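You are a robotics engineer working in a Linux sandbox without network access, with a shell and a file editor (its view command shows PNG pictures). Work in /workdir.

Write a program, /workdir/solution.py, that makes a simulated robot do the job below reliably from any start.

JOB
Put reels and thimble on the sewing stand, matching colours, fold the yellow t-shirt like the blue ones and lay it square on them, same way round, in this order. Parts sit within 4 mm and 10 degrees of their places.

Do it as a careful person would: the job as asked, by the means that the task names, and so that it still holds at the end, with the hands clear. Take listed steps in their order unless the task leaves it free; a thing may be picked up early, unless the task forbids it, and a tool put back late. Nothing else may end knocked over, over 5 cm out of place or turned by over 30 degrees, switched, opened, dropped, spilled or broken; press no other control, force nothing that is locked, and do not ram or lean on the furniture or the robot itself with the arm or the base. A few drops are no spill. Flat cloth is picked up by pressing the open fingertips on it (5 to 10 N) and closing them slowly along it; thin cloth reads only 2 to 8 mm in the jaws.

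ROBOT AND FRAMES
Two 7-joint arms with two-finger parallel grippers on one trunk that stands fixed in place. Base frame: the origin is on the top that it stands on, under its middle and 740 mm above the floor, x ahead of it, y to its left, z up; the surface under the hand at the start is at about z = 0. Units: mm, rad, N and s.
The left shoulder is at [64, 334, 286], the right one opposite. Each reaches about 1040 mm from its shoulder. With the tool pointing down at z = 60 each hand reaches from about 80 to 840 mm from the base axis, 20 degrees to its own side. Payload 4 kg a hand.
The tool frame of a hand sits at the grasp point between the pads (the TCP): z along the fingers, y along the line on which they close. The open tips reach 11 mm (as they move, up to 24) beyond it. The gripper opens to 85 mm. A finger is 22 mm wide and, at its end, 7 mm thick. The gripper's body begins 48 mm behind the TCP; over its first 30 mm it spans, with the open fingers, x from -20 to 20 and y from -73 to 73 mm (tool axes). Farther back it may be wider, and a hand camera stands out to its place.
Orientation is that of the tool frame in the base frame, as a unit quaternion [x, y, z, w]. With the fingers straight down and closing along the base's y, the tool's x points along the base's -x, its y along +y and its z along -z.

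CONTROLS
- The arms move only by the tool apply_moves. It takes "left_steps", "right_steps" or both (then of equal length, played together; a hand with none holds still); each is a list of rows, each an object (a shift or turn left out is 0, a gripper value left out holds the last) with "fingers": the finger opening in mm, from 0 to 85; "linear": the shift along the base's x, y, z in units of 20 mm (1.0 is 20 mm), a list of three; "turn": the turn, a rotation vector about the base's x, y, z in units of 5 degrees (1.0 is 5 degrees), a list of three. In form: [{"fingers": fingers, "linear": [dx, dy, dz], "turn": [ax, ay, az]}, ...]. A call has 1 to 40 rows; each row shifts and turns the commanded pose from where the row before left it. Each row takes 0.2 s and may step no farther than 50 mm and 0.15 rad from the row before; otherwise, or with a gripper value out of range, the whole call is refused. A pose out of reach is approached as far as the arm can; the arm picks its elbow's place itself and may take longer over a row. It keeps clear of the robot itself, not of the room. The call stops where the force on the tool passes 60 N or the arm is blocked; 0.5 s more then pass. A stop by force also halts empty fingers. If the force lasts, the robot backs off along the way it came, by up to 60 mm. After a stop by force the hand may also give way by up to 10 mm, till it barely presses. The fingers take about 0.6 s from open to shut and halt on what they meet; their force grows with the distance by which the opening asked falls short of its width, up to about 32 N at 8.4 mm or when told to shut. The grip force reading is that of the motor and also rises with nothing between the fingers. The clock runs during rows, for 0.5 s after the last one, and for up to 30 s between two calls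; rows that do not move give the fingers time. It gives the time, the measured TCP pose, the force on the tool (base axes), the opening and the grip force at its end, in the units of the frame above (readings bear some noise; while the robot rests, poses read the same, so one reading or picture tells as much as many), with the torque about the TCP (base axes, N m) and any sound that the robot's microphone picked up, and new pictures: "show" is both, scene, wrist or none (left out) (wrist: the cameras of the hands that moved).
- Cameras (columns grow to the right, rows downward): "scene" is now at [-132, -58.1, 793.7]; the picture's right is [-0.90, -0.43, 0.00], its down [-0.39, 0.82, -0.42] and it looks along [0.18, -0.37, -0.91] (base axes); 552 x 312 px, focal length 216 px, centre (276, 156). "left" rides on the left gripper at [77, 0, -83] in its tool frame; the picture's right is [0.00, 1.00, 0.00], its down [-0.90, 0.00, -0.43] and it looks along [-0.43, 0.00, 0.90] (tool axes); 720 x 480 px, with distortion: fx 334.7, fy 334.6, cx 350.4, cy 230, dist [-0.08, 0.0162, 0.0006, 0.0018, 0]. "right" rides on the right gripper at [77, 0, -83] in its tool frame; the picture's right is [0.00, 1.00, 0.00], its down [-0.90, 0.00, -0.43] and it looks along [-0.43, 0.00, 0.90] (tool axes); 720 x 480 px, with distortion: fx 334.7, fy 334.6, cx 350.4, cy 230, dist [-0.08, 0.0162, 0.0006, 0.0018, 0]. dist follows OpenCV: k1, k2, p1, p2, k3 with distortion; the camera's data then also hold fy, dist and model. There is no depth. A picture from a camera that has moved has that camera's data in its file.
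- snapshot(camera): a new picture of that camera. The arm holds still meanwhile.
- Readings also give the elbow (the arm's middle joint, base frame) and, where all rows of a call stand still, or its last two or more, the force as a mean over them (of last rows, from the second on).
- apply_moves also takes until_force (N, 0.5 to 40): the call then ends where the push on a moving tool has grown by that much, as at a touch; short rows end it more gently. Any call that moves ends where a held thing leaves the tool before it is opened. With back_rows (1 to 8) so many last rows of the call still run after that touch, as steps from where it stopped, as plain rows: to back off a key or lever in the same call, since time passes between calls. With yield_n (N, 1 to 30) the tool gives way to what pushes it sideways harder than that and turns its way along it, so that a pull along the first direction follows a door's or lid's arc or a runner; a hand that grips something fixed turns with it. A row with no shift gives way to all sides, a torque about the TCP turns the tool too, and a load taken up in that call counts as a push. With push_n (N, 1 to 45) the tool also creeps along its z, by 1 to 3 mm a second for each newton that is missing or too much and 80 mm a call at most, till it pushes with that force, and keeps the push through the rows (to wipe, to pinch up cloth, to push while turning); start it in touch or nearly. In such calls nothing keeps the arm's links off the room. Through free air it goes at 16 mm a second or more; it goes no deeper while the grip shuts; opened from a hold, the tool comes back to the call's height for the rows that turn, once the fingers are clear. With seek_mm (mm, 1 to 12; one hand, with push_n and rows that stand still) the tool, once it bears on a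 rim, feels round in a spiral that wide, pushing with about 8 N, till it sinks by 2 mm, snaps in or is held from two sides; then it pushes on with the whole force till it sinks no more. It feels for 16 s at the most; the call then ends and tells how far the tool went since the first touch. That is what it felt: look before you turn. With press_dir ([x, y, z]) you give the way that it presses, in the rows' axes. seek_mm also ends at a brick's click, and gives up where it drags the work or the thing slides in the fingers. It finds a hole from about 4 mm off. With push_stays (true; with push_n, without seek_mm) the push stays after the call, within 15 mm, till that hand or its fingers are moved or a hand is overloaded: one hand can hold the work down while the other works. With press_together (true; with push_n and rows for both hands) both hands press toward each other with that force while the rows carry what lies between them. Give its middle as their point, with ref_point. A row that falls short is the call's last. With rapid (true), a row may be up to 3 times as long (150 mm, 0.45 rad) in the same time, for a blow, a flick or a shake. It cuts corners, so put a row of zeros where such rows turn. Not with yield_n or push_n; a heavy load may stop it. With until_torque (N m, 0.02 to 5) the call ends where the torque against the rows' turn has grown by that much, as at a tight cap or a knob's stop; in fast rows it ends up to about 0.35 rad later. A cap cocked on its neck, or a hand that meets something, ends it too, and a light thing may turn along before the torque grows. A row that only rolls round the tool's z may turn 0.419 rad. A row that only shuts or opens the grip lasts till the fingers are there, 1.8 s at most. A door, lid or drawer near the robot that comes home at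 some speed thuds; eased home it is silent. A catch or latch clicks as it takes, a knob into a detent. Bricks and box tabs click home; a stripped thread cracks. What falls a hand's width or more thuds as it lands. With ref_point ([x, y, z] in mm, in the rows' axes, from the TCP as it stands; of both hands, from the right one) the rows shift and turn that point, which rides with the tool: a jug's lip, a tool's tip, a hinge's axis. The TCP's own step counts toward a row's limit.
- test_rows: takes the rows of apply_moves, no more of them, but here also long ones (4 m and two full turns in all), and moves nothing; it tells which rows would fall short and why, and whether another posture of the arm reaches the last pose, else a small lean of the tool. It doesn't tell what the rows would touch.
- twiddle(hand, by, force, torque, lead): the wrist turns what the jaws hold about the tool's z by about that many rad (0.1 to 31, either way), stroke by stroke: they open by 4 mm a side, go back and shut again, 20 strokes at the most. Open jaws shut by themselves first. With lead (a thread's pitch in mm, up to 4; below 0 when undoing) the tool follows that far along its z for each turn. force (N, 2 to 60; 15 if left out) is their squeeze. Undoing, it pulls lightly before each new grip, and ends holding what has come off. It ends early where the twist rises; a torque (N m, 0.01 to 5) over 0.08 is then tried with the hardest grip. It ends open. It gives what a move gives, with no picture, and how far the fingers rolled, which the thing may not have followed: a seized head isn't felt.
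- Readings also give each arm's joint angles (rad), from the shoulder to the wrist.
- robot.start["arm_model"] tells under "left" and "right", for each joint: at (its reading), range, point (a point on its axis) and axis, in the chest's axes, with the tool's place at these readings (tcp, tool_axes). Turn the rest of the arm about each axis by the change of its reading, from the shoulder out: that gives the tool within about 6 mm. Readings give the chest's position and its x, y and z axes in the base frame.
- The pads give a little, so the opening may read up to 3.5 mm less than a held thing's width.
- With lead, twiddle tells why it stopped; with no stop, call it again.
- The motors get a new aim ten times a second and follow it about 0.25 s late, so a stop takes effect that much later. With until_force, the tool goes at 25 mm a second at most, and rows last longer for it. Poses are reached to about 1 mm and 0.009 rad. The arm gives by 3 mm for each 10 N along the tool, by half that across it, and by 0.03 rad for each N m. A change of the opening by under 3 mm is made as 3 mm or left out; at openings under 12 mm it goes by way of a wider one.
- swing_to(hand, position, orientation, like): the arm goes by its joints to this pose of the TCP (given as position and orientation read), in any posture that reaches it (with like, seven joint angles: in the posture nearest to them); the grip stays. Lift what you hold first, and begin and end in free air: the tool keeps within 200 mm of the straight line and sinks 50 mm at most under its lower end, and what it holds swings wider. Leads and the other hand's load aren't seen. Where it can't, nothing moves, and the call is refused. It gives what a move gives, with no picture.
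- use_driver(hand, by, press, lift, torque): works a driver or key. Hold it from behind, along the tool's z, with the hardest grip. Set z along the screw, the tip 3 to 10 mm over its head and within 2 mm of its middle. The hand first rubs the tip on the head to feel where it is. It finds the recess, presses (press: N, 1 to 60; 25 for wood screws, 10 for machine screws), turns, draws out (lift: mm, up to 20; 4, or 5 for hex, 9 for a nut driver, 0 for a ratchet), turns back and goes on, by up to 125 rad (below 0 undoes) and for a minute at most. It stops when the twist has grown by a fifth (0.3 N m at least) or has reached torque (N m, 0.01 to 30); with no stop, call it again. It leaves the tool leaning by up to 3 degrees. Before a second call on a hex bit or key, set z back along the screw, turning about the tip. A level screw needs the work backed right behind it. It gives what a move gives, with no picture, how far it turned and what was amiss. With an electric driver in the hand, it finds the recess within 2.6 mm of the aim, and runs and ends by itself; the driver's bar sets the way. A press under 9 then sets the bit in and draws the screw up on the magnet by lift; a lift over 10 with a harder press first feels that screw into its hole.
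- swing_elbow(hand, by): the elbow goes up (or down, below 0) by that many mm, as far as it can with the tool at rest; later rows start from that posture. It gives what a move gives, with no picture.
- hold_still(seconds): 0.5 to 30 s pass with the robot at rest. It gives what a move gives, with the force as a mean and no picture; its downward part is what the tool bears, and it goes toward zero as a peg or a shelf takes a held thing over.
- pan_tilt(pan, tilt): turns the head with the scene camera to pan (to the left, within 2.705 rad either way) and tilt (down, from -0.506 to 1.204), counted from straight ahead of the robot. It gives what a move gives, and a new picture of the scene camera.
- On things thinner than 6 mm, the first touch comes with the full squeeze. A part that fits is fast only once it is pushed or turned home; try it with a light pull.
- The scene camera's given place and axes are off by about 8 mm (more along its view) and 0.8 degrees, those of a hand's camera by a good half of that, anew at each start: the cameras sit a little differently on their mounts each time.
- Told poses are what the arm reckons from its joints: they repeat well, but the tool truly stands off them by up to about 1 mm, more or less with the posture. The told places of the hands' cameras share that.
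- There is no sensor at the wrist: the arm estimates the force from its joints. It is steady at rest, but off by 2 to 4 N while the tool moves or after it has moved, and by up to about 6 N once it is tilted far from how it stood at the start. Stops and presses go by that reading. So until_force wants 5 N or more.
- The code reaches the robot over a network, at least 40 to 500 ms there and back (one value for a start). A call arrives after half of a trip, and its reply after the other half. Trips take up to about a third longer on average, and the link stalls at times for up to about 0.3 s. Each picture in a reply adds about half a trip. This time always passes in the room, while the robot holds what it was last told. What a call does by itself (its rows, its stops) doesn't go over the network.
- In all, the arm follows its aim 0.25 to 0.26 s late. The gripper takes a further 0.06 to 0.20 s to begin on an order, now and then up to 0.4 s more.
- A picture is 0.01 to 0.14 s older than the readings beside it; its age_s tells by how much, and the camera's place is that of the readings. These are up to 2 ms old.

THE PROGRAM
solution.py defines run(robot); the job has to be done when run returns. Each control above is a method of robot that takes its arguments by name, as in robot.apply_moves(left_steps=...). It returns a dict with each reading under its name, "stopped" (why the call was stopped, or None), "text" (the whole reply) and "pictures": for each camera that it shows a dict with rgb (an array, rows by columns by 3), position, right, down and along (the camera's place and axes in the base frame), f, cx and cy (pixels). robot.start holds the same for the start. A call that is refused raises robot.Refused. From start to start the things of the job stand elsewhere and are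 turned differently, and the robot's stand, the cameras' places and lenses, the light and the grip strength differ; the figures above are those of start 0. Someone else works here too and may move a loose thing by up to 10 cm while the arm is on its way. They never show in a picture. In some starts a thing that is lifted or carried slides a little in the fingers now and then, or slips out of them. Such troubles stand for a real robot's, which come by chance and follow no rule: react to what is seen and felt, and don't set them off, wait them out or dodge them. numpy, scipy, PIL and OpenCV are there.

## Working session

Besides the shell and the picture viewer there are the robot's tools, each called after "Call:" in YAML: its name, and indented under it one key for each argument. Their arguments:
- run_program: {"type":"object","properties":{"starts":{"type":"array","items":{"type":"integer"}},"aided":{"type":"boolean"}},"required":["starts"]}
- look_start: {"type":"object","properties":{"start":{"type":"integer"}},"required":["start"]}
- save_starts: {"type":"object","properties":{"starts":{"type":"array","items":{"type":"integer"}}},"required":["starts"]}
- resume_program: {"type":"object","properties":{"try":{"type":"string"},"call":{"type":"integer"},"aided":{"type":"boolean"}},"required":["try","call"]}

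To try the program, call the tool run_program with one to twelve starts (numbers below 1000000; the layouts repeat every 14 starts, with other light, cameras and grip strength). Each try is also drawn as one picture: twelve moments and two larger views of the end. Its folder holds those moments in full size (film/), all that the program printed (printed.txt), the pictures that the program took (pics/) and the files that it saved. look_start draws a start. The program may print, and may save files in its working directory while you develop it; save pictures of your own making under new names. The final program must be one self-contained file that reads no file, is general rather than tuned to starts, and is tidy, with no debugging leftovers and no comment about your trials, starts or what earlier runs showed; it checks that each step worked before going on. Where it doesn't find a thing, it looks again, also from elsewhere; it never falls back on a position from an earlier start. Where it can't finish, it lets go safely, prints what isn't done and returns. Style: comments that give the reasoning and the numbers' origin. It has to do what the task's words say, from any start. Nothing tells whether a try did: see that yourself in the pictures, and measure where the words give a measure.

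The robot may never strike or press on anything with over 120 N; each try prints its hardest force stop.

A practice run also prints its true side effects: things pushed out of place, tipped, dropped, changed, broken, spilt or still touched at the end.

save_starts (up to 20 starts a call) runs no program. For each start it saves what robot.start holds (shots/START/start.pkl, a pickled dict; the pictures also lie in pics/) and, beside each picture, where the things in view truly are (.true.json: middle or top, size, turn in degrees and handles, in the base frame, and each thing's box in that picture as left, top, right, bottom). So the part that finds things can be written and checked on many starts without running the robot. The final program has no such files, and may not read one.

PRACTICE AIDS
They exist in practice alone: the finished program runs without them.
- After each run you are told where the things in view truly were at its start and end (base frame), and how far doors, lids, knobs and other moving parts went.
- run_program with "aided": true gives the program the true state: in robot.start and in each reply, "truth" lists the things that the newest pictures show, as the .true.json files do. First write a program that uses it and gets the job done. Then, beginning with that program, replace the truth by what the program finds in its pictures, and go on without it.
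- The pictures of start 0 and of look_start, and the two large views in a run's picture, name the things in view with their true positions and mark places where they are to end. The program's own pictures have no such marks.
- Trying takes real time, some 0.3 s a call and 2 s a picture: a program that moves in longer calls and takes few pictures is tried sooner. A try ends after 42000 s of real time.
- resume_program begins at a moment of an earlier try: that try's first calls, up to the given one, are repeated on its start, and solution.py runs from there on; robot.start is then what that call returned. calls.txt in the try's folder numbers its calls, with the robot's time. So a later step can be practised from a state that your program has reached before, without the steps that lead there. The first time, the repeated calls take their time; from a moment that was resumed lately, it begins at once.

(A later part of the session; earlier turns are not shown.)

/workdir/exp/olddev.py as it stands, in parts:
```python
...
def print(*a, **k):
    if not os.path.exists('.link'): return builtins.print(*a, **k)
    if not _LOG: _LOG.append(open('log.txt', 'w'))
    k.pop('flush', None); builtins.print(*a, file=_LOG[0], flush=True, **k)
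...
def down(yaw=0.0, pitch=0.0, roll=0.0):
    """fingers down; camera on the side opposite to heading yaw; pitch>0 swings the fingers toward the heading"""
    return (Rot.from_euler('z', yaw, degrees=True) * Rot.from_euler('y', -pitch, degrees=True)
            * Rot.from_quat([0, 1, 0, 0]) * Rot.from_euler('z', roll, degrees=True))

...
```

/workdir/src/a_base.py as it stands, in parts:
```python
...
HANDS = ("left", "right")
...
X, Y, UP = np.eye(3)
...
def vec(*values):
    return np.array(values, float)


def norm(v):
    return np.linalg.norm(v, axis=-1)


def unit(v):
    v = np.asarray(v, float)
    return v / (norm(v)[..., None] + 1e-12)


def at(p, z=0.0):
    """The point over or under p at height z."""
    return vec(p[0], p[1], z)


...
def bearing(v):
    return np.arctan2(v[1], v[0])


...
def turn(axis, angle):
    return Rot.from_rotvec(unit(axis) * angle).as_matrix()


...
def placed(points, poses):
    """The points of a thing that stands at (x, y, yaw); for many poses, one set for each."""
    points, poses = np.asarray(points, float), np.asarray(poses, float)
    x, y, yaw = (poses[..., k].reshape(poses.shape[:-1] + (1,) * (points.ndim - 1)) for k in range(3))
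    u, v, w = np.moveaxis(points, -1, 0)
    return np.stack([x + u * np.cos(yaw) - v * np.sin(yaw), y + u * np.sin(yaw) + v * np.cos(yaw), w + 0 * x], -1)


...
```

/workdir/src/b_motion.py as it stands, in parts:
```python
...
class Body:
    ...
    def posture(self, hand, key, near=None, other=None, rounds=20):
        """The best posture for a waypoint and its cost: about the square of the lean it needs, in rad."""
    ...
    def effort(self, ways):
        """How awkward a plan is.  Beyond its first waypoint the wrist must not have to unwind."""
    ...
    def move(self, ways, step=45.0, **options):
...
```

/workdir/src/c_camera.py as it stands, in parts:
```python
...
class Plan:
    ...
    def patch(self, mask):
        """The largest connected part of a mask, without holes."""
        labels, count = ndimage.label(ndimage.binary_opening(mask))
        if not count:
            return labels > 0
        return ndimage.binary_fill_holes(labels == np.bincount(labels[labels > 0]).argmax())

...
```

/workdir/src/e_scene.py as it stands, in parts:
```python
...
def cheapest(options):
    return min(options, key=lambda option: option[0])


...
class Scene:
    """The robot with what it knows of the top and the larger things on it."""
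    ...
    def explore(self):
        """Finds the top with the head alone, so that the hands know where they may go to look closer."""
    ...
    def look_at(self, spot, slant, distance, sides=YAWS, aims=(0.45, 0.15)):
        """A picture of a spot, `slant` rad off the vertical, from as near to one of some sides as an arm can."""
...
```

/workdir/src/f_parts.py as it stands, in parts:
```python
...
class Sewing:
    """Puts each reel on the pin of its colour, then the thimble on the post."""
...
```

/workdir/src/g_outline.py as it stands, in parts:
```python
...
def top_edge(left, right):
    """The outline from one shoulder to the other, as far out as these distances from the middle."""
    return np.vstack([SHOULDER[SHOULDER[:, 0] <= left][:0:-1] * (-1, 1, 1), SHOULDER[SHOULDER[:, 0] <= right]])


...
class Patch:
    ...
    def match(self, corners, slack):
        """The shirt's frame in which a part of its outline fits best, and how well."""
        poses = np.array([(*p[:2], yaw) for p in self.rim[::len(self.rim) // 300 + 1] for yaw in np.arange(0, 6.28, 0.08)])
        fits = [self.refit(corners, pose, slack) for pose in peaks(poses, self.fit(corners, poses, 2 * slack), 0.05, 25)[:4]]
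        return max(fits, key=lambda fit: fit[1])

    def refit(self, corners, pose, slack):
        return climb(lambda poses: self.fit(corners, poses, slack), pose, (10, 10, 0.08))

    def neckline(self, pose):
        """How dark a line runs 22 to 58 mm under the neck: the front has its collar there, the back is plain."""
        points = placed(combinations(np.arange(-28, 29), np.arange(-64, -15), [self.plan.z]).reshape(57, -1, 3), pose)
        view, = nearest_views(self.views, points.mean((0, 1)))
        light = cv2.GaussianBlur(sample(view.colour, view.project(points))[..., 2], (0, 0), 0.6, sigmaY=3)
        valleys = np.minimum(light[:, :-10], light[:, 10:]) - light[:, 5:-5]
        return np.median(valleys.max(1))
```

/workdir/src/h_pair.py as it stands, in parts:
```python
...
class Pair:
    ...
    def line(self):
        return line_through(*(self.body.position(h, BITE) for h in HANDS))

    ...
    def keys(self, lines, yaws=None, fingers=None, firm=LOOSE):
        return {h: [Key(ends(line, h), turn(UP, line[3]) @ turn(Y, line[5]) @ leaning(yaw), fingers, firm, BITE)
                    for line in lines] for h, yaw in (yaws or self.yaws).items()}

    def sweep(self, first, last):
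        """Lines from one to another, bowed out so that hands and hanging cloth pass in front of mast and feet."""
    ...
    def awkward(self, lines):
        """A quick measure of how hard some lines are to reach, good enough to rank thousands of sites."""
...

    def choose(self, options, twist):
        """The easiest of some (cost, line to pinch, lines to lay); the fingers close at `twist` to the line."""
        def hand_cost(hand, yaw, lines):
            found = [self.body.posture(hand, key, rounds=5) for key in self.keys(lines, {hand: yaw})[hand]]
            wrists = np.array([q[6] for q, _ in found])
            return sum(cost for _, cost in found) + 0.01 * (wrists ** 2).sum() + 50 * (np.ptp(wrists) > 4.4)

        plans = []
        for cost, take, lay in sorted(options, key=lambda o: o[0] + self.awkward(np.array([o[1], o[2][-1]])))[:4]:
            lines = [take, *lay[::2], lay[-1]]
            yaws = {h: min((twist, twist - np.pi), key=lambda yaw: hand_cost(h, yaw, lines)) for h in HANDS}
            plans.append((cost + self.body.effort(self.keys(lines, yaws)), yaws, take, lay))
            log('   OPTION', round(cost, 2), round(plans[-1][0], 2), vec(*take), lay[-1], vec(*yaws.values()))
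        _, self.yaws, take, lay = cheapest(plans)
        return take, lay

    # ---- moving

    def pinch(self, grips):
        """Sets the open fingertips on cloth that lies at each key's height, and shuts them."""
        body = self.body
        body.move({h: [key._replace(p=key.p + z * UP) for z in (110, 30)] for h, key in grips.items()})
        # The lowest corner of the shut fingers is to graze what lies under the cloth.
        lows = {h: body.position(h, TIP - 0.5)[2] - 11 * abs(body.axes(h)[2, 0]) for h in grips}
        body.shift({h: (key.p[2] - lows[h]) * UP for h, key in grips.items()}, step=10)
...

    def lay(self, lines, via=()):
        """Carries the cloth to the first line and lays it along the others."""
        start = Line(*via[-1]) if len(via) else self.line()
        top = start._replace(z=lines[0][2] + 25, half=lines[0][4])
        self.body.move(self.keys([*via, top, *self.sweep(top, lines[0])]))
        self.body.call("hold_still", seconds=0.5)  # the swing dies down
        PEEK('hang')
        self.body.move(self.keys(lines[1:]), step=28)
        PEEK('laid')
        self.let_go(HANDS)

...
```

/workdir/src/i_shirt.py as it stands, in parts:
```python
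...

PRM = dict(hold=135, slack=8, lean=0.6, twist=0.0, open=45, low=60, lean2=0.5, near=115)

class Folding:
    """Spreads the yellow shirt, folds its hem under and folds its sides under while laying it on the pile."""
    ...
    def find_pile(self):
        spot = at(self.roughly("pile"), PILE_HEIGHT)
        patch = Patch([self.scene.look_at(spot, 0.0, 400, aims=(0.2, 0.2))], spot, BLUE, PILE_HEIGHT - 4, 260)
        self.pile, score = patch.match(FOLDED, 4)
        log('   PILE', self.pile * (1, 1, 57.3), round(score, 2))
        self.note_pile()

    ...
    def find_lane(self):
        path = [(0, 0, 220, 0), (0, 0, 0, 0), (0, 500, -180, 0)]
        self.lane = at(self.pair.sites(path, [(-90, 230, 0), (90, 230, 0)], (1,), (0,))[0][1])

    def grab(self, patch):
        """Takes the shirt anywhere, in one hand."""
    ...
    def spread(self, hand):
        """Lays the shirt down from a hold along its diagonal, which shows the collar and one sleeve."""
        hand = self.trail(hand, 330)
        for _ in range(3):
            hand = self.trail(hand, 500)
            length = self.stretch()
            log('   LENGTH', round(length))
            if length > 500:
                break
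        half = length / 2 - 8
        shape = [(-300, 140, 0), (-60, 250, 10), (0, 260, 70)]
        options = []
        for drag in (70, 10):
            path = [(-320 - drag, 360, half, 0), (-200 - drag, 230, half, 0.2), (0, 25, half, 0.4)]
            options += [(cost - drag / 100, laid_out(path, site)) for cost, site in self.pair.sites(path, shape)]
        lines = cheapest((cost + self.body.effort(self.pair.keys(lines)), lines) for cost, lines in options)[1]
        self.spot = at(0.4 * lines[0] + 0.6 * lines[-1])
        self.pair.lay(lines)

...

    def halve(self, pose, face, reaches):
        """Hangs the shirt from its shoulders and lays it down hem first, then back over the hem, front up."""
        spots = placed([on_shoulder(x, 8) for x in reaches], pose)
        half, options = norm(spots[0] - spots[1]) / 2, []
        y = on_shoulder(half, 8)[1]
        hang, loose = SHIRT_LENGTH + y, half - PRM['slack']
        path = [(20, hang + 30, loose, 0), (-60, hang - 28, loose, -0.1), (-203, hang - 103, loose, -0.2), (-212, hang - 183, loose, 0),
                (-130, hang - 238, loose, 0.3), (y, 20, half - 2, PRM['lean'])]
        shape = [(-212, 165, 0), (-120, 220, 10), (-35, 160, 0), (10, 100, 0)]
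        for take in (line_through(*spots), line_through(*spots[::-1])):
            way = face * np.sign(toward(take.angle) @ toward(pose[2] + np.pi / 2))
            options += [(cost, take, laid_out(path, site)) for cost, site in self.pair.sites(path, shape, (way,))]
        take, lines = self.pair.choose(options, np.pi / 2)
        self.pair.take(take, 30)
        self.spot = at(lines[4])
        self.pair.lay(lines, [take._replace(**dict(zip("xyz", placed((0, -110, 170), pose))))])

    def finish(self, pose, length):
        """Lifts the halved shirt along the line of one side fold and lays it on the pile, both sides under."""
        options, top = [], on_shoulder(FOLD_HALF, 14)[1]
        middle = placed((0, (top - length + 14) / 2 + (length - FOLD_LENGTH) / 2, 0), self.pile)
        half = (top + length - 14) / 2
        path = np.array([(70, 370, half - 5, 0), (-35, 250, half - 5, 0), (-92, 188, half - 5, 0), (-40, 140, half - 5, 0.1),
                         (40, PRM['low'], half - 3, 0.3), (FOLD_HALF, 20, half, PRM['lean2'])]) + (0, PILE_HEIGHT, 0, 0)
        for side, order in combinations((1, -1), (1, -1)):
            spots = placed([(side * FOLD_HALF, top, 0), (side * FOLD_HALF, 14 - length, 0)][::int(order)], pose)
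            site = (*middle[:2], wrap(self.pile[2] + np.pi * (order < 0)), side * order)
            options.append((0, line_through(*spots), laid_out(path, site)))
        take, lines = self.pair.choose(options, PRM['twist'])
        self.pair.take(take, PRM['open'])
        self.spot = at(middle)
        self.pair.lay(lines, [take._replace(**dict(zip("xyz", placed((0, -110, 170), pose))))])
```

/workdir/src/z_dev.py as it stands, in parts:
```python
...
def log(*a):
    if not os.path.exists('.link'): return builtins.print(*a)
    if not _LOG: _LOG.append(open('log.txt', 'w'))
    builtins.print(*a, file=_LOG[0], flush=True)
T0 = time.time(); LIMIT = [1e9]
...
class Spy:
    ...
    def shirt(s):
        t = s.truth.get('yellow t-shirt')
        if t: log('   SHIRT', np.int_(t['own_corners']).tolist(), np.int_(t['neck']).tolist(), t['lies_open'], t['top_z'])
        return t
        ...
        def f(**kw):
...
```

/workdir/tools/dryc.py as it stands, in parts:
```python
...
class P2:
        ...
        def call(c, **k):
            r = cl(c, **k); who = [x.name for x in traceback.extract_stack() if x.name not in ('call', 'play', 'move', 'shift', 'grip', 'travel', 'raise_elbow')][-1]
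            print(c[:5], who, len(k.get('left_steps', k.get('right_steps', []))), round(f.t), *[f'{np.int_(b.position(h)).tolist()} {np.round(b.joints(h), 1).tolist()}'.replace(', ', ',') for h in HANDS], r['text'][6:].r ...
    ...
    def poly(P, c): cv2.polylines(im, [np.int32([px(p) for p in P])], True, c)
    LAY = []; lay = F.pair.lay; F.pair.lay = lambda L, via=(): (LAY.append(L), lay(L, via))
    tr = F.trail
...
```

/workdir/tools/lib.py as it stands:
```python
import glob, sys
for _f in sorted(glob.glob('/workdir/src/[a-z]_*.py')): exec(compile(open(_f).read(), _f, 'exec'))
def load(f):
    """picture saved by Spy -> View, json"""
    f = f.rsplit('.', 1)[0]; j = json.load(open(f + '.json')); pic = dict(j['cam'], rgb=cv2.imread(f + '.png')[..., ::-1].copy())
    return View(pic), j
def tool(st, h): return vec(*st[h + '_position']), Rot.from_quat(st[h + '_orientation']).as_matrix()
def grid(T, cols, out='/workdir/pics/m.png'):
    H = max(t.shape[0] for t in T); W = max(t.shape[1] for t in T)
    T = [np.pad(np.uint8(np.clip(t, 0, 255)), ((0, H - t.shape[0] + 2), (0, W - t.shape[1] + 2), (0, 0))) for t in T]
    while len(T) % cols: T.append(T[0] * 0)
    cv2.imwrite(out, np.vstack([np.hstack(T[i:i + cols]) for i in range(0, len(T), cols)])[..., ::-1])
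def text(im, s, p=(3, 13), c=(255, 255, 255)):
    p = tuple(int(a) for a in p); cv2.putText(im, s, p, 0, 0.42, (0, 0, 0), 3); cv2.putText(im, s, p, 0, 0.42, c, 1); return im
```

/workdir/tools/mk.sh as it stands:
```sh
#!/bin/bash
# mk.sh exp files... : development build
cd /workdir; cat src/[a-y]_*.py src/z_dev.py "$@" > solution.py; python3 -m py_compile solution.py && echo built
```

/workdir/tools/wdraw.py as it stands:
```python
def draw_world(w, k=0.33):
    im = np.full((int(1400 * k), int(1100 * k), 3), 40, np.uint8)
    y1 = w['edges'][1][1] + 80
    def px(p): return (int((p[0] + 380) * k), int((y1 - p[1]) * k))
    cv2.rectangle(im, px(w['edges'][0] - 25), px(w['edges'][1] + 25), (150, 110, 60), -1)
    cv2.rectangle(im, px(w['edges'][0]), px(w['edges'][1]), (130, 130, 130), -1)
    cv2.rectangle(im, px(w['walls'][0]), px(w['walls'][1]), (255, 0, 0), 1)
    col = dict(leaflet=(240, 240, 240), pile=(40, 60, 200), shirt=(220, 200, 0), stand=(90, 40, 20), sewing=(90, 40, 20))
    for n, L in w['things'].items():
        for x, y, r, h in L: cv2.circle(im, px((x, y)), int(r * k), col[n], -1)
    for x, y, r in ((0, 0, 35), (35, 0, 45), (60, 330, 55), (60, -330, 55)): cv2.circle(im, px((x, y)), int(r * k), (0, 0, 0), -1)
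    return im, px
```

```bash
cd /workdir && python3 - <<'EOF'
p = open('src/h_pair.py').read()
i = p.index('    def choose('); j = p.index('    # ---- moving')
p = p[:i] + '''    def route(self, take, middle, start):
        """Lines that peel cloth up toward its middle and carry it, hanging, to where its laying starts."""
        x, y = (middle[:2] + take[:2]) / 2
        top = take._replace(x=max(x, take.x), y=y, z=start[1 + 1] + 25, half=start[4])
        return [top._replace(x=x, z=130), top, *self.sweep(top, start)]

    def choose(self, options, middle, twist):
        """The easiest of some (cost, line to pinch, lines to lay); the fingers close at `twist` to the line."""
        def hand_cost(hand, yaw, lines):
            found = [self.body.posture(hand, key, rounds=5) for key in self.keys(lines, {hand: yaw})[hand]]
            wrists = np.array([q[6] for q, _ in found])
            return sum(cost for _, cost in found) + ((wrists / 4) ** 4).sum() + 50 * (np.abs(np.diff(wrists)).max() > 3)

        plans = []
        for cost, take, lay in options:
            lines = [take, *self.route(take, middle, lay[0]), *lay[1:]]
            hands = {h: cheapest((hand_cost(h, yaw, lines), yaw) for yaw in (twist, twist - np.pi)) for h in HANDS}
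            yaws = {h: yaw for h, (_, yaw) in hands.items()}
            cost += sum(c for c, _ in hands.values()) + self.awkward(np.array([take, lay[-1]])) + 0.3 * abs(take.angle - lay[0][3])
            plans.append((cost + self.body.effort(self.keys(lines[:-1:2] + lines[-1:], yaws)), yaws, take, lay))
            log('   OPTION', round(cost, 2), round(plans[-1][0], 2), vec(*take), lay[-1], vec(*yaws.values()))
        _, self.yaws, take, lay = cheapest(plans)
        return take, lay

''' + p[j:]
i = p.index('    def lay('); j = p.index('        self.body.call("hold_still"')
p = p[:i] + '''    def lay(self, route, lines):
        """Carries the cloth along a route and lays it down."""
        self.body.move(self.keys(route))
''' + p[j:]
p = p.replace('start[1 + 1]', 'start[2]')
open('src/h_pair.py', 'w').write(p)
s = open('src/i_shirt.py').read()
s = s.replace("self.pair.lay(lines)", "self.pair.lay(self.pair.sweep(self.pair.line(), lines[0]), lines)")
s = s.replace('''        take, lines = self.pair.choose(options, np.pi / 2)
        self.pair.take(take, 30)
        self.spot = at(lines[4])
        self.pair.lay(lines, [take._replace(**dict(zip("xyz", placed((0, -110, 170), pose))))])
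''', '''        self.fold(pose, options, np.pi / 2, 30)
''').replace('''        take, lines = self.pair.choose(options, PRM['twist'])
        self.pair.take(take, PRM['open'])
        self.spot = at(middle)
        self.pair.lay(lines, [take._replace(**dict(zip("xyz", placed((0, -110, 170), pose))))])
''', '''        self.fold(pose, options, PRM['twist'], PRM['open'])

    def fold(self, pose, options, twist, opening):
        middle = placed((0, -110, 0), pose)
        take, lines = self.pair.choose(options, middle, twist)
        self.pair.take(take, opening)
        self.spot = at(lines[2] + lines[-1]) / 2
        self.pair.lay(self.pair.route(take, middle, lines[0]), lines)
''')
s = s.replace("(-60, hang - 28, loose, -0.1), (-203, hang - 103, loose, -0.2)", "(-60, hang - 28, loose, 0), (-203, hang - 103, loose, 0)").replace("(-130, hang - 238, loose, 0.3)", "(-130, hang - 238, loose, PRM['lean'] / 2)")
s = s.replace("(-40, 140, half - 5, 0.1)", "(-40, 140, half - 5, 0)").replace("half - 3, 0.3)", "half - 3, PRM['lean2'] * 0.7)").replace("lean=0.6", "lean=0.4").replace("lean2=0.5", "lean2=0.4")
s = s.replace("(-200 - drag, 230, half, 0.2), (0, 25, half, 0.4)", "(-200 - drag, 230, half, 0), (0, 25, half, 0.2)")
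open('src/i_shirt.py', 'w').write(s)
d = open('tools/dryc.py').read()
d = d.replace("lambda L, via=(): (LAY.append(L), lay(L, via))", "lambda r, L: (LAY.append(L), lay(r, L))")
open('tools/dryc.py', 'w').write(d)
EOF
(python3 tools/dryc.py 13:0 13:1 13:2 13:3 2:0 2:1 2:2 2:3 0:0 0:1 0:2 0:3 | cut -c1-300) & (python3 tools/dryc.py 1:0 1:3 3:1 3:2 4:0 4:1 7:1 7:2 8:0 8:3 12:1 12:2 | cut -c1-300 > /tmp/o2); wait; cat /tmp/o2
```

```text
13:0  grab 16;  spread 54;  halve 85;  finish 139  ROOM -18  ROOM -28  ROOM -35; cpu 12
13:1  grab 16;  spread 54;  halve 80;  finish 133; cpu 13
13:2  grab 16;  spread 54;  halve 86;  finish 114; cpu 17
13:3  grab 16;  spread 54;  halve 81  ROOM -20  ROOM -20;  finish 110; cpu 14
2:0  grab 25;  spread 61;  halve 92  ROOM -51  ROOM -51;  finish 116; cpu 13
2:1  grab 25;  spread 61;  halve 105;  finish 148  ARMS -3; cpu 13
2:2  grab 25;  spread 61;  halve 93;  finish 144  ARMS 3; cpu 18
2:3  grab 25;  spread 61;  halve 89  ROOM -5;  finish 142  ARMS -6  ARMS 3; cpu 14
0:0  grab 16;  spread 51;  halve 81;  finish 127  ARMS -18  ARMS 2; cpu 12
0:1  grab 16;  spread 51;  halve 78;  finish 128; cpu 14
0:2  grab 16;  spread 51;  halve 89  ROOM -34  ROOM -34;  finish 120  ROOM -1  ROOM -1  ARMS -8  ARMS -8; cpu 19
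0:3  grab 16;  spread 51;  halve 84  ROOM -34  ROOM -34;  finish 115  ROOM -1  ROOM -1  ARMS -8  ARMS -8; cpu 13
1:0  grab 17;  spread 52;  halve 84  ROOM -60  ROOM -60  ROOM -62;  finish 127  ROOM -48; cpu 12
1:3  grab 17;  spread 52;  halve 77;  finish 112; cpu 11
3:1  grab 21;  spread 56;  halve 102  ROOM -15  ROOM -15  SHORT left row 9 5mm 0.01rad q=[1.27, 1.15, 0.95, 0.63, -1.55, 0.73, -3.05];  finish 132; cpu 12
3:2  grab 21;  spread 56;  halve 85;  finish 117; cpu 11
4:0  grab 21;  spread 56;  halve 86  ROOM -34  ROOM -34  ROOM -53;  finish 115; cpu 13
4:1  grab 21;  spread 56;  halve 116  ROOM -7  ROOM -7  ROOM -1;  finish 147  ROOM -6  ROOM -6; cpu 13
7:1  grab 32;  spread 75  ROOM -19  ROOM -8;  halve 103;  finish 136; cpu 12
7:2  grab 32;  spread 75  ROOM -19  ROOM -8;  halve 107  ARMS -8;  finish 140; cpu 11
8:0  grab 24;  spread 59;  halve 100;  finish 151; cpu 16
8:3  grab 24;  spread 59;  halve 85;  finish 136; cpu 16
12:1  grab 24;  spread 59;  TROUBLE the left hand did not get where it should 102  ROOM -9  ROOM -9  ROOM -4  SHORT left row 4 17mm 0.05rad q=[1.13, 0.9, 0.78, 0.64, -1.43, 0.78, -3.05] ROOM -12; cpu 13
12:2  grab 24;  spread 59;  halve 91;  finish 142; cpu 20
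```

```bash
cd /workdir && python3 - <<'EOF'
s = open('src/i_shirt.py').read()
i = s.index('        path = [(20, hang + 30'); j = s.index('        for take in (line_through')
s = s[:i] + '''        fold = (hem - SHIRT_LENGTH + 6) / 2
        path = [(hem + 40, hang + 30, loose, 0), (hem - 40, hang - 28, loose, 0), (hem - 184, hang - 103, loose, 0), (fold - 3, y - fold + 12, loose, 0),
                ((fold + y) / 2, 0.75 * (y - fold), loose, PRM['lean'] / 2), (y, 20, half - 2, PRM['lean'])]
        shape = [(fold, 165, 0), (-120, 220, 10), (-35, 160, 0), (10, 100, 0)]
''' + s[j:]
s = s.replace("def halve(self, pose, face, reaches):", "def halve(self, pose, face, reaches, hem):")
open('src/i_shirt.py', 'w').write(s)
EOF
cat > exp/c1.py <<'EOF'

def run(robot):
    global EYES
    LIMIT[0] = 3000
    n = int(os.getcwd().split('start')[-1]); k = STARTS.index(n)
    sc = Scene(Spy(robot)); b = sc.body; EYES = sc.eyes
    sw = Sewing(sc, sc.explore()); out = [sw.run()]
    b.room.things['sewing'] = [(*sw.stand.middle[:2], 72, 90)]
    F = Folding(sc)
    def look(tag):
        SPY.tag = tag; p = F.look(); SPY.tag = ''; SPY.shirt(); return p
    try:
        SPY.tag = 'pile'; F.find_pile(); patch = look('heap'); F.find_lane()
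        for _ in range(2):
            F.spread(F.grab(patch)); patch = look('diag')
            (pose, score), side = max(((patch.match(top_edge(*(94, 245)[::s]), 6), s) for s in (1, -1)), key=lambda f: f[0][1])
            neck = patch.neckline(pose); out.append((round(float(score), 2), round(float(neck), 3))); log('   MATCH', pose, score, neck)
            if score > 0.6: break
        else: return
        PRM.update(slack=(4, 15)[k % 2], lean=(0, 0.4)[k // 2 % 2])
        F.halve(pose, 1 if neck > 0.065 else -1, (-side * 112, side * 135), -110); patch = look('lay1')
        pose, score = patch.match(top_edge(150, 150), 6); neck = patch.neckline(pose); out.append((round(float(score), 2), round(float(neck), 3)))
        if norm(pose[:2] - SPY.shirt()['neck'][:2]) > 40: out.append('mismatch'); return
        PRM.update(slack=(15, 4)[k % 2], lean=(0.4, 0)[k // 2 % 2]); hold = (115, 135, 155)[k % 3]
        F.halve(pose, 1, (-hold, hold), -19); patch = look('lay2')
        t = SPY.shirt(); K = np.array(t['own_corners']); d = K[1] - K[0]; u = unit(at(np.cross(UP, d))); u *= np.sign(u @ (vec(*t['neck']) - patch.middle))
        pose, score = patch.refit(top_edge(60, 60), vec(*t['neck'][:2], bearing(u) - np.pi / 2), 4); pose[2] = bearing(u) - np.pi / 2
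        Q = (patch.rim - at(pose)) @ turn(UP, pose[2]); Q = Q[(np.abs(Q[:, 0]) < 100) & (Q[:, 1] < -110)]; a, length = np.polyfit(Q[:, 0], -Q[:, 1], 1); pose[2] -= a
        out.append((round(float(score), 2), round(length), round(a, 2)))
        PRM.update(twist=(0, np.pi / 2)[k % 2], open=(45, 36)[k % 2], low=(60, 85)[k // 2 % 2], lean2=(0, 0.4, 0.4)[k // 4])
        F.finish(pose, length); SPY.tag = 'end'
        c = placed((0, -103, 55), F.pile); sc.look_at(c, 0, 330, aims=(.2, .2)); SPY.shirt(); SPY.tag = 'aside'; sc.look_at(c, 0.7, 330)
    except (TimeUp, Trouble) as e: out.append(repr(e)[:150])
    finally: print(k, round(SPY.t), round(time.time() - T0), *out)
STARTS = [13, 2, 6, 9, 27, 16, 20, 23, 41, 30, 0, 8]
EOF
tools/mk.sh exp/c1.py
```

```text
built
```

Call:
run_program:
  starts: [13,2,6,9,27,16,20,23,41,30,0,8]
  aided: true

```text
start 13: the program ran to its end; ended at 397 s after 154 calls; force stops 0; side effects: mended tee is still touched; picture: runs/015_start13/film.png
truly, at the start (base frame, mm): sewing stand middle [124.0, -625.0, 31.0], turned 120.0 degrees; green thread reel middle [440.0, -459.0, 19.0], turned -105.0 degrees; blue thread reel middle [497.0, -673.0, 19.0], turned -74.0 degrees; red thread reel middle [270.0, -578.0, 19.0], turned -141.0 degrees; white thread reel middle [355.0, -400.0, 19.0], turned 82.0 degrees; brass thimble middle [453.0, -632.0, 12.0], turned -95.0 degrees; yellow t-shirt middle [230.0, -243.0, 33.0], its own corners (two of the hem, then the upper outer ends) [[204.0, -304.0, 2.0], [231.0, -284.0, 1.0], [237.0, -169.0, 1.0], [229.0, -326.0, 1.0]], the middle of its top edge [182.0, -273.0, 31.0], 21% lying open; folded blue t-shirt middle [316.0, -3.0, 31.0], turned 76.0 degrees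; folded blue t-shirt middle [320.0, 6.0, 10.0], turned 73.0 degrees
truly, at the end (base frame, mm): sewing stand middle [125.0, -627.0, 31.0], turned 121.0 degrees; red thread reel middle [166.0, -636.0, 35.0], turned 178.0 degrees; white thread reel middle [137.0, -585.0, 35.0], turned 47.0 degrees; yellow t-shirt middle [239.0, -460.0, 8.0], its own corners (two of the hem, then the upper outer ends) [[367.0, -403.0, 25.0], [182.0, -211.0, 33.0], [376.0, -336.0, 5.0], [273.0, -709.0, 17.0]], the middle of its top edge [319.0, -580.0, 2.0], 52% lying open; folded blue t-shirt middle [316.0, -3.0, 31.0], turned 76.0 degrees; folded blue t-shirt middle [320.0, 6.0, 10.0], turned 73.0 degrees; leaflet middle [-95.0, -652.0, 133.0], turned 89.0 degrees
0 397 3085 [] (0.58, 0.086) TimeUp()

start 2: the program ran to its end; ended at 172 s after 83 calls; force stops 0; side effects: none; picture: runs/015_start2/film.png
truly, at the start (base frame, mm): sewing stand middle [153.0, -624.0, 31.0], turned 89.0 degrees; green thread reel middle [256.0, -412.0, 19.0], turned -67.0 degrees; blue thread reel middle [310.0, -438.0, 19.0], turned -79.0 degrees; red thread reel middle [265.0, -666.0, 19.0], turned 176.0 degrees; white thread reel middle [407.0, -468.0, 19.0], turned -24.0 degrees; brass thimble middle [314.0, -604.0, 12.0], turned 59.0 degrees; yellow t-shirt middle [270.0, -225.0, 33.0], its own corners (two of the hem, then the upper outer ends) [[281.0, -291.0, 2.0], [293.0, -260.0, 1.0], [236.0, -159.0, 1.0], [314.0, -296.0, 1.0]], the middle of its top edge [246.0, -276.0, 30.0], 21% lying open; leaflet middle [-61.0, -624.0, 133.0], turned 98.0 degrees; folded blue t-shirt middle [282.0, 69.0, 31.0], turned 105.0 degrees; folded blue t-shirt middle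 [279.0, 71.0, 10.0], turned 102.0 degrees
truly, at the end (base frame, mm): sewing stand middle [152.0, -624.0, 31.0], turned 89.0 degrees; green thread reel middle [123.0, -593.0, 35.0], turned -112.0 degrees; blue thread reel middle [121.0, -652.0, 35.0], turned -159.0 degrees; red thread reel middle [181.0, -655.0, 35.0], turned 179.0 degrees; white thread reel middle [183.0, -595.0, 35.0], turned -92.0 degrees; brass thimble middle [153.0, -624.0, 56.0], turned 36.0 degrees; yellow t-shirt middle [265.0, -219.0, 26.0], its own corners (two of the hem, then the upper outer ends) [[274.0, -279.0, 2.0], [289.0, -249.0, 1.0], [226.0, -150.0, 1.0], [306.0, -298.0, 1.0]], the middle of its top edge [236.0, -264.0, 19.0], 22% lying open; folded blue t-shirt middle [282.0, 69.0, 31.0], turned 105.0 degrees; folded blue t-shirt middle [279.0, 71.0, 10.0], turned 102.0 degrees
1 172 403 [] Trouble('the fingers shut on nothing')

start 6: the program ran to its end; ended at 479 s after 199 calls; force stops 0; side effects: none; picture: runs/015_start6/film.png
truly, at the start (base frame, mm): sewing stand middle [286.0, -639.0, 31.0], turned -7.0 degrees; green thread reel middle [304.0, -800.0, 19.0], turned 168.0 degrees; blue thread reel middle [405.0, -803.0, 19.0], turned 98.0 degrees; red thread reel middle [409.0, -597.0, 19.0], turned 83.0 degrees; white thread reel middle [456.0, -529.0, 19.0], turned -166.0 degrees; brass thimble middle [423.0, -656.0, 12.0], turned 15.0 degrees; yellow t-shirt middle [310.0, -330.0, 33.0], its own corners (two of the hem, then the upper outer ends) [[323.0, -395.0, 2.0], [333.0, -363.0, 1.0], [273.0, -265.0, 1.0], [356.0, -399.0, 1.0]], the middle of its top edge [287.0, -381.0, 30.0], 21% lying open; leaflet middle [-24.0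, -612.0, 133.0], turned 81.0 degrees; folded blue t-shirt middle [247.0, 104.0, 31.0], turned 57.0 degrees; folded blue t-shirt middle [255.0, 106.0, 10.0], turned 55.0 degrees
truly, at the end (base frame, mm): sewing stand middle [286.0, -639.0, 31.0], turned -7.0 degrees; green thread reel middle [320.0, -614.0, 35.0], turned -146.0 degrees; blue thread reel middle [158.0, -759.0, 13.0], turned 67.0 degrees; red thread reel middle [252.0, -665.0, 35.0], turned 33.0 degrees; white thread reel middle [312.0, -674.0, 35.0], turned 171.0 degrees; brass thimble middle [285.0, -639.0, 56.0], turned -7.0 degrees; yellow t-shirt middle [358.0, -329.0, 8.0], its own corners (two of the hem, then the upper outer ends) [[409.0, -490.0, 2.0], [292.0, -201.0, 2.0], [302.0, -151.0, 1.0], [258.0, -508.0, 13.0]], the middle of its top edge [226.0, -362.0, 6.0], 53% lying open; folded blue t-shirt middle [247.0, 104.0, 31.0], turned 57.0 degrees; folded blue t-shirt middle [255.0, 106.0, 10.0], turned 55.0 degrees
2 478 2371 ['blue'] (0.74, 0.023) (0.69, 0.026) mismatch

start 9: the program ran to its end; ended at 441 s after 152 calls; force stops 0; side effects: mended tee is still touched; picture: runs/015_start9/film.png
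truly, at the start (base frame, mm): sewing stand middle [121.0, -562.0, 31.0], turned 94.0 degrees; green thread reel middle [297.0, -531.0, 19.0], turned 175.0 degrees; blue thread reel middle [355.0, -482.0, 19.0], turned 116.0 degrees; red thread reel middle [406.0, -682.0, 19.0], turned 169.0 degrees; white thread reel middle [397.0, -800.0, 19.0], turned 21.0 degrees; brass thimble middle [485.0, -548.0, 12.0], turned -42.0 degrees; yellow t-shirt middle [354.0, -326.0, 33.0], its own corners (two of the hem, then the upper outer ends) [[364.0, -392.0, 2.0], [376.0, -361.0, 1.0], [321.0, -260.0, 1.0], [397.0, -398.0, 1.0]], the middle of its top edge [329.0, -377.0, 31.0], 21% lying open; leaflet middle [-82.0, -668.0, 133.0], turned 90.0 degrees; folded blue t-shirt middle [330.0, -2.0, 31.0], turned 69.0 degrees; folded blue t-shirt middle [336.0, 1.0, 10.0], turned 66.0 degrees
truly, at the end (base frame, mm): sewing stand middle [129.0, -560.0, 31.0], turned 94.0 degrees; green thread reel middle [97.0, -532.0, 35.0], turned 128.0 degrees; blue thread reel middle [102.0, -593.0, 35.0], turned 68.0 degrees; red thread reel middle [162.0, -588.0, 35.0], turned 144.0 degrees; white thread reel middle [158.0, -526.0, 35.0], turned -51.0 degrees; yellow t-shirt middle [310.0, -412.0, 235.0], its own corners (two of the hem, then the upper outer ends) [[283.0, -236.0, 178.0], [321.0, -195.0, 215.0], [306.0, -441.0, 100.0], [277.0, -552.0, 191.0]], the middle of its top edge [339.0, -571.0, 279.0], 26% lying open; folded blue t-shirt middle [330.0, -2.0, 31.0], turned 69.0 degrees; folded blue t-shirt middle [336.0, 1.0, 10.0], turned 66.0 degrees
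3 441 3017 [] (0.52, 0.089) TimeUp()

start 27: the program ran to its end; ended at 313 s after 136 calls; force stops 0; side effects: none; picture: runs/015_start27/film.png
truly, at the start (base frame, mm): sewing stand middle [124.0, -625.0, 31.0], turned 120.0 degrees; green thread reel middle [440.0, -459.0, 19.0], turned -105.0 degrees; blue thread reel middle [497.0, -673.0, 19.0], turned -74.0 degrees; red thread reel middle [270.0, -578.0, 19.0], turned -141.0 degrees; white thread reel middle [355.0, -401.0, 19.0], turned 82.0 degrees; brass thimble middle [452.0, -632.0, 12.0], turned -95.0 degrees; yellow t-shirt middle [230.0, -243.0, 33.0], its own corners (two of the hem, then the upper outer ends) [[204.0, -304.0, 2.0], [231.0, -284.0, 1.0], [237.0, -169.0, 1.0], [228.0, -326.0, 1.0]], the middle of its top edge [182.0, -273.0, 31.0], 21% lying open; folded blue t-shirt middle [316.0, -3.0, 31.0], turned 76.0 degrees; folded blue t-shirt middle [320.0, 6.0, 10.0], turned 73.0 degrees
truly, at the end (base frame, mm): sewing stand middle [125.0, -625.0, 31.0], turned 120.0 degrees; green thread reel middle [84.0, -614.0, 35.0], turned -150.0 degrees; blue thread reel middle [114.0, -666.0, 35.0], turned -112.0 degrees; red thread reel middle [167.0, -637.0, 35.0], turned -165.0 degrees; white thread reel middle [137.0, -583.0, 35.0], turned 45.0 degrees; yellow t-shirt middle [357.0, -426.0, 8.0], its own corners (two of the hem, then the upper outer ends) [[353.0, -292.0, 2.0], [327.0, -592.0, 5.0], [491.0, -584.0, 1.0], [404.0, -249.0, 1.0]], the middle of its top edge [496.0, -414.0, 2.0], 59% lying open; folded blue t-shirt middle [316.0, -3.0, 31.0], turned 76.0 degrees; folded blue t-shirt middle [320.0, 6.0, 10.0], turned 73.0 degrees
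4 313 2135 [] (0.75, 0.085) (0.61, 0.104) Trouble('stopped in row 9 (left hand): the arm was blocked (arm near the other arm); the commanded pose is now the measured one')

start 16: the program ran to its end; ended at 223 s after 103 calls; force stops 0; side effects: mended tee on the floor; picture: runs/015_start16/film.png
truly, at the start (base frame, mm): sewing stand middle [153.0, -624.0, 31.0], turned 89.0 degrees; green thread reel middle [257.0, -412.0, 19.0], turned -67.0 degrees; blue thread reel middle [310.0, -438.0, 19.0], turned -79.0 degrees; red thread reel middle [265.0, -666.0, 19.0], turned 176.0 degrees; white thread reel middle [407.0, -468.0, 19.0], turned -24.0 degrees; brass thimble middle [314.0, -604.0, 12.0], turned 59.0 degrees; yellow t-shirt middle [270.0, -225.0, 33.0], its own corners (two of the hem, then the upper outer ends) [[281.0, -291.0, 2.0], [293.0, -260.0, 1.0], [236.0, -159.0, 1.0], [314.0, -296.0, 1.0]], the middle of its top edge [246.0, -276.0, 30.0], 21% lying open; leaflet middle [-61.0, -624.0, 133.0], turned 98.0 degrees; folded blue t-shirt middle [282.0, 69.0, 31.0], turned 105.0 degrees; folded blue t-shirt middle [279.0, 71.0, 10.0], turned 102.0 degrees
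truly, at the end (base frame, mm): sewing stand middle [153.0, -625.0, 31.0], turned 89.0 degrees; green thread reel middle [123.0, -594.0, 35.0], turned -111.0 degrees; blue thread reel middle [122.0, -655.0, 35.0], turned -147.0 degrees; red thread reel middle [182.0, -656.0, 35.0], turned -179.0 degrees; white thread reel middle [183.0, -596.0, 35.0], turned -92.0 degrees; brass thimble middle [153.0, -626.0, 56.0], turned 38.0 degrees; folded blue t-shirt middle [282.0, 69.0, 31.0], turned 105.0 degrees
5 223 1494 [] Trouble('a shirt is not to be seen')

start 20: the program ran to its end; ended at 236 s after 108 calls; force stops 0; side effects: none; picture: runs/015_start20/film.png
truly, at the start (base frame, mm): sewing stand middle [286.0, -639.0, 31.0], turned -7.0 degrees; green thread reel middle [304.0, -800.0, 19.0], turned 168.0 degrees; blue thread reel middle [405.0, -803.0, 19.0], turned 98.0 degrees; red thread reel middle [409.0, -597.0, 19.0], turned 83.0 degrees; white thread reel middle [456.0, -529.0, 19.0], turned -166.0 degrees; brass thimble middle [423.0, -656.0, 12.0], turned 15.0 degrees; yellow t-shirt middle [310.0, -330.0, 33.0], its own corners (two of the hem, then the upper outer ends) [[323.0, -395.0, 2.0], [333.0, -363.0, 1.0], [273.0, -265.0, 1.0], [356.0, -399.0, 1.0]], the middle of its top edge [287.0, -381.0, 30.0], 21% lying open; leaflet middle [-24.0, -612.0, 133.0], turned 81.0 degrees; folded blue t-shirt middle [247.0, 104.0, 31.0], turned 57.0 degrees; folded blue t-shirt middle [255.0, 106.0, 10.0], turned 55.0 degrees
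truly, at the end (base frame, mm): sewing stand middle [286.0, -639.0, 31.0], turned -7.0 degrees; green thread reel middle [321.0, -614.0, 35.0], turned -146.0 degrees; blue thread reel middle [260.0, -605.0, 35.0], turned 98.0 degrees; red thread reel middle [252.0, -666.0, 35.0], turned 37.0 degrees; white thread reel middle [312.0, -674.0, 35.0], turned 157.0 degrees; brass thimble middle [286.0, -640.0, 56.0], turned -4.0 degrees; yellow t-shirt middle [216.0, -342.0, 6.0], its own corners (two of the hem, then the upper outer ends) [[332.0, -298.0, 16.0], [143.0, -75.0, 8.0], [382.0, -226.0, 6.0], [187.0, -593.0, 15.0]], the middle of its top edge [302.0, -471.0, 3.0], 56% lying open; leaflet middle [-24.0, -612.0, 133.0], turned 81.0 degrees
6 236 1497 [] (0.77, 0.018) Trouble('the left hand did not get where it should')

start 23: the program ran to its end; ended at 414 s after 165 calls; force stops 0; side effects: none; picture: runs/015_start23/film.png
truly, at the start (base frame, mm): sewing stand middle [122.0, -562.0, 31.0], turned 94.0 degrees; green thread reel middle [297.0, -531.0, 19.0], turned 175.0 degrees; blue thread reel middle [355.0, -482.0, 19.0], turned 116.0 degrees; red thread reel middle [406.0, -682.0, 19.0], turned 169.0 degrees; white thread reel middle [397.0, -800.0, 19.0], turned 21.0 degrees; brass thimble middle [485.0, -548.0, 12.0], turned -42.0 degrees; yellow t-shirt middle [354.0, -326.0, 33.0], its own corners (two of the hem, then the upper outer ends) [[364.0, -392.0, 2.0], [376.0, -361.0, 1.0], [321.0, -259.0, 1.0], [397.0, -397.0, 1.0]], the middle of its top edge [329.0, -377.0, 31.0], 21% lying open; leaflet middle [-81.0, -668.0, 133.0], turned 90.0 degrees; folded blue t-shirt middle [330.0, -2.0, 31.0], turned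 69.0 degrees; folded blue t-shirt middle [336.0, 1.0, 10.0], turned 66.0 degrees
truly, at the end (base frame, mm): sewing stand middle [122.0, -562.0, 31.0], turned 94.0 degrees; blue thread reel middle [94.0, -595.0, 35.0], turned 68.0 degrees; red thread reel middle [155.0, -590.0, 35.0], turned 145.0 degrees; white thread reel middle [150.0, -528.0, 35.0], turned -22.0 degrees; yellow t-shirt middle [389.0, -384.0, 13.0], its own corners (two of the hem, then the upper outer ends) [[447.0, -287.0, 1.0], [352.0, -493.0, 10.0], [338.0, -549.0, 1.0], [339.0, -234.0, 31.0]], the middle of its top edge [307.0, -375.0, 4.0], 39% lying open; folded blue t-shirt middle [330.0, -2.0, 31.0], turned 69.0 degrees; folded blue t-shirt middle [336.0, 1.0, 10.0], turned 66.0 degrees
7 414 2949 [] (0.73, 0.05) (0.54, 0.021) mismatch

start 41: the program ran to its end; ended at 331 s after 132 calls; force stops 0; side effects: none; picture: runs/015_start41/film.png
truly, at the start (base frame, mm): sewing stand middle [124.0, -625.0, 31.0], turned 120.0 degrees; green thread reel middle [440.0, -459.0, 19.0], turned -105.0 degrees; blue thread reel middle [497.0, -673.0, 19.0], turned -74.0 degrees; red thread reel middle [270.0, -578.0, 19.0], turned -141.0 degrees; white thread reel middle [355.0, -401.0, 19.0], turned 82.0 degrees; brass thimble middle [452.0, -632.0, 12.0], turned -95.0 degrees; yellow t-shirt middle [230.0, -243.0, 33.0], its own corners (two of the hem, then the upper outer ends) [[204.0, -304.0, 2.0], [231.0, -284.0, 1.0], [237.0, -169.0, 1.0], [228.0, -326.0, 1.0]], the middle of its top edge [182.0, -273.0, 31.0], 21% lying open; folded blue t-shirt middle [316.0, -3.0, 31.0], turned 76.0 degrees; folded blue t-shirt middle [320.0, 6.0, 10.0], turned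 73.0 degrees
truly, at the end (base frame, mm): sewing stand middle [128.0, -626.0, 31.0], turned 117.0 degrees; green thread reel middle [86.0, -614.0, 35.0], turned -151.0 degrees; yellow t-shirt middle [372.0, -420.0, 7.0], its own corners (two of the hem, then the upper outer ends) [[388.0, -282.0, 1.0], [402.0, -567.0, 2.0], [391.0, -622.0, 18.0], [440.0, -229.0, 1.0]], the middle of its top edge [512.0, -434.0, 2.0], 56% lying open; folded blue t-shirt middle [316.0, -3.0, 31.0], turned 76.0 degrees; folded blue t-shirt middle [320.0, 6.0, 10.0], turned 73.0 degrees
8 331 2067 [] (0.8, 0.071) (0.66, 0.084) Trouble('the right hand did not get where it should')

start 30: the program ran to its end; ended at 525 s after 189 calls; force stops 0; side effects: mended tee is still touched; picture: runs/015_start30/film.png
truly, at the start (base frame, mm): sewing stand middle [153.0, -624.0, 31.0], turned 89.0 degrees; green thread reel middle [256.0, -412.0, 19.0], turned -67.0 degrees; blue thread reel middle [310.0, -438.0, 19.0], turned -79.0 degrees; red thread reel middle [265.0, -666.0, 19.0], turned 176.0 degrees; white thread reel middle [407.0, -468.0, 19.0], turned -24.0 degrees; brass thimble middle [314.0, -604.0, 12.0], turned 59.0 degrees; yellow t-shirt middle [270.0, -225.0, 33.0], its own corners (two of the hem, then the upper outer ends) [[281.0, -291.0, 2.0], [293.0, -260.0, 1.0], [236.0, -159.0, 1.0], [314.0, -296.0, 1.0]], the middle of its top edge [246.0, -276.0, 30.0], 21% lying open; leaflet middle [-61.0, -624.0, 133.0], turned 98.0 degrees; folded blue t-shirt middle [282.0, 69.0, 31.0], turned 105.0 degrees; folded blue t-shirt middle [279.0, 71.0, 10.0], turned 102.0 degrees
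truly, at the end (base frame, mm): sewing stand middle [170.0, -635.0, 31.0], turned 97.0 degrees; green thread reel middle [136.0, -608.0, 35.0], turned -110.0 degrees; blue thread reel middle [143.0, -670.0, 35.0], turned 178.0 degrees; red thread reel middle [203.0, -662.0, 35.0], turned -172.0 degrees; brass thimble middle [170.0, -634.0, 56.0], turned 37.0 degrees; yellow t-shirt middle [363.0, -455.0, 11.0], its own corners (two of the hem, then the upper outer ends) [[368.0, -300.0, 1.0], [426.0, -599.0, 14.0], [433.0, -610.0, 2.0], [343.0, -354.0, 12.0]], the middle of its top edge [480.0, -401.0, 17.0], 45% lying open; folded blue t-shirt middle [282.0, 69.0, 31.0], turned 105.0 degrees; folded blue t-shirt middle [279.0, 71.0, 10.0], turned 102.0 degrees
9 525 3006 [] (0.7, 0.022) (0.65, 0.056) TimeUp()

start 0: the program ran to its end; ended at 313 s after 131 calls; force stops 0; side effects: none; picture: runs/015_start0/film.png
truly, at the start (base frame, mm): sewing stand middle [76.0, -673.0, 31.0], turned 161.0 degrees; green thread reel middle [327.0, -705.0, 19.0], turned -4.0 degrees; blue thread reel middle [381.0, -575.0, 19.0], turned -59.0 degrees; red thread reel middle [173.0, -440.0, 19.0], turned -121.0 degrees; white thread reel middle [402.0, -435.0, 19.0], turned -100.0 degrees; brass thimble middle [328.0, -450.0, 12.0], turned 49.0 degrees; yellow t-shirt middle [204.0, -246.0, 33.0], its own corners (two of the hem, then the upper outer ends) [[182.0, -308.0, 2.0], [208.0, -286.0, 1.0], [206.0, -171.0, 1.0], [208.0, -329.0, 1.0]], the middle of its top edge [159.0, -279.0, 30.0], 21% lying open; leaflet middle [-140.0, -614.0, 133.0], turned 87.0 degrees; folded blue t-shirt middle [307.0, 64.0, 31.0], turned 69.0 degrees;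 folded blue t-shirt middle [312.0, 67.0, 10.0], turned 66.0 degrees
truly, at the end (base frame, mm): sewing stand middle [75.0, -672.0, 31.0], turned 162.0 degrees; green thread reel middle [36.0, -692.0, 35.0], turned -50.0 degrees; blue thread reel middle [94.0, -711.0, 35.0], turned -113.0 degrees; red thread reel middle [114.0, -653.0, 35.0], turned -111.0 degrees; white thread reel middle [55.0, -634.0, 35.0], turned -157.0 degrees; brass thimble middle [75.0, -673.0, 56.0], turned -20.0 degrees; yellow t-shirt middle [371.0, -395.0, 12.0], its own corners (two of the hem, then the upper outer ends) [[331.0, -511.0, 2.0], [390.0, -232.0, 12.0], [283.0, -250.0, 46.0], [341.0, -494.0, 24.0]], the middle of its top edge [341.0, -400.0, 3.0], 43% lying open
10 313 2879 [] (0.71, 0.082) (0.51, 0.07) mismatch

start 8: the program ran to its end; ended at 326 s after 143 calls; force stops 0; side effects: mended tee on the floor; picture: runs/015_start8/film.png
truly, at the start (base frame, mm): sewing stand middle [43.0, -689.0, 31.0], turned 105.0 degrees; green thread reel middle [279.0, -743.0, 19.0], turned -140.0 degrees; blue thread reel middle [247.0, -568.0, 19.0], turned 169.0 degrees; red thread reel middle [344.0, -604.0, 19.0], turned 172.0 degrees; white thread reel middle [298.0, -667.0, 19.0], turned -40.0 degrees; brass thimble middle [391.0, -542.0, 12.0], turned -123.0 degrees; yellow t-shirt middle [231.0, -303.0, 33.0], its own corners (two of the hem, then the upper outer ends) [[247.0, -367.0, 2.0], [256.0, -335.0, 1.0], [191.0, -240.0, 1.0], [280.0, -370.0, 1.0]], the middle of its top edge [211.0, -356.0, 30.0], 21% lying open; folded blue t-shirt middle [221.0, 66.0, 31.0], turned 76.0 degrees; folded blue t-shirt middle [225.0, 75.0, 10.0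], turned 73.0 degrees
truly, at the end (base frame, mm): sewing stand middle [44.0, -688.0, 31.0], turned 106.0 degrees; green thread reel middle [7.0, -667.0, 35.0], turned -157.0 degrees; blue thread reel middle [24.0, -725.0, 35.0], turned 123.0 degrees; red thread reel middle [82.0, -708.0, 35.0], turned 112.0 degrees; white thread reel middle [65.0, -651.0, 35.0], turned 45.0 degrees; brass thimble middle [44.0, -689.0, 56.0], turned 169.0 degrees; yellow t-shirt middle [471.0, -576.0, -722.0], its own corners (two of the hem, then the upper outer ends) [[530.0, -446.0, -739.0], [444.0, -486.0, -728.0], [410.0, -684.0, -739.0], [609.0, -469.0, -730.0]], the middle of its top edge [480.0, -672.0, -738.0], 28% lying open
11 326 2310 [] Trouble('a shirt is not to be seen')
```

```bash
cd /workdir; COLS=7 CELL=2.2 HALF=240,300 python3 tools/ortho.py 015 diag,lay1,lay2 && python3 -c "
import cv2; print(cv2.imread('/workdir/pics/m.png').shape)"; for s in 13 6 9 27 16 20 23 41 30 0 8; do echo $s $(grep -E 'LENGTH|PILE' runs/015_start$s/log.txt | tr -d '\n' | tr -s ' '); done
```

```text
(822, 1540, 3)
13 PILE [223.2 20.5 73.4] 0.36 LENGTH 531 LENGTH 494 LENGTH 492 LENGTH 503
6 PILE [166.5 152.8 54.8] 0.36 LENGTH 539
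9 PILE [241. 32.1 67.5] 0.34 LENGTH 535 LENGTH 444 LENGTH 450 LENGTH 456
27 PILE [423. -15.8 260. ] 0.36 LENGTH 522
16 PILE [174.2 45.7 100.9] 0.35 LENGTH 524
20 PILE [157. 164.5 53.8] 0.35 LENGTH 540
23 PILE [436.7 -28.7 252.9] 0.33 LENGTH 465 LENGTH 496 LENGTH 558
41 PILE [424. -18.8 259. ] 0.36 LENGTH 512
30 PILE [188.1 43.3 101.5] 0.35 LENGTH 493 LENGTH 481 LENGTH 501
0 PILE [209.1 109.3 64.7] 0.36 LENGTH 522
8 PILE [119.8 95.5 72.1] 0.36 LENGTH 410 LENGTH 444 LENGTH 521
```

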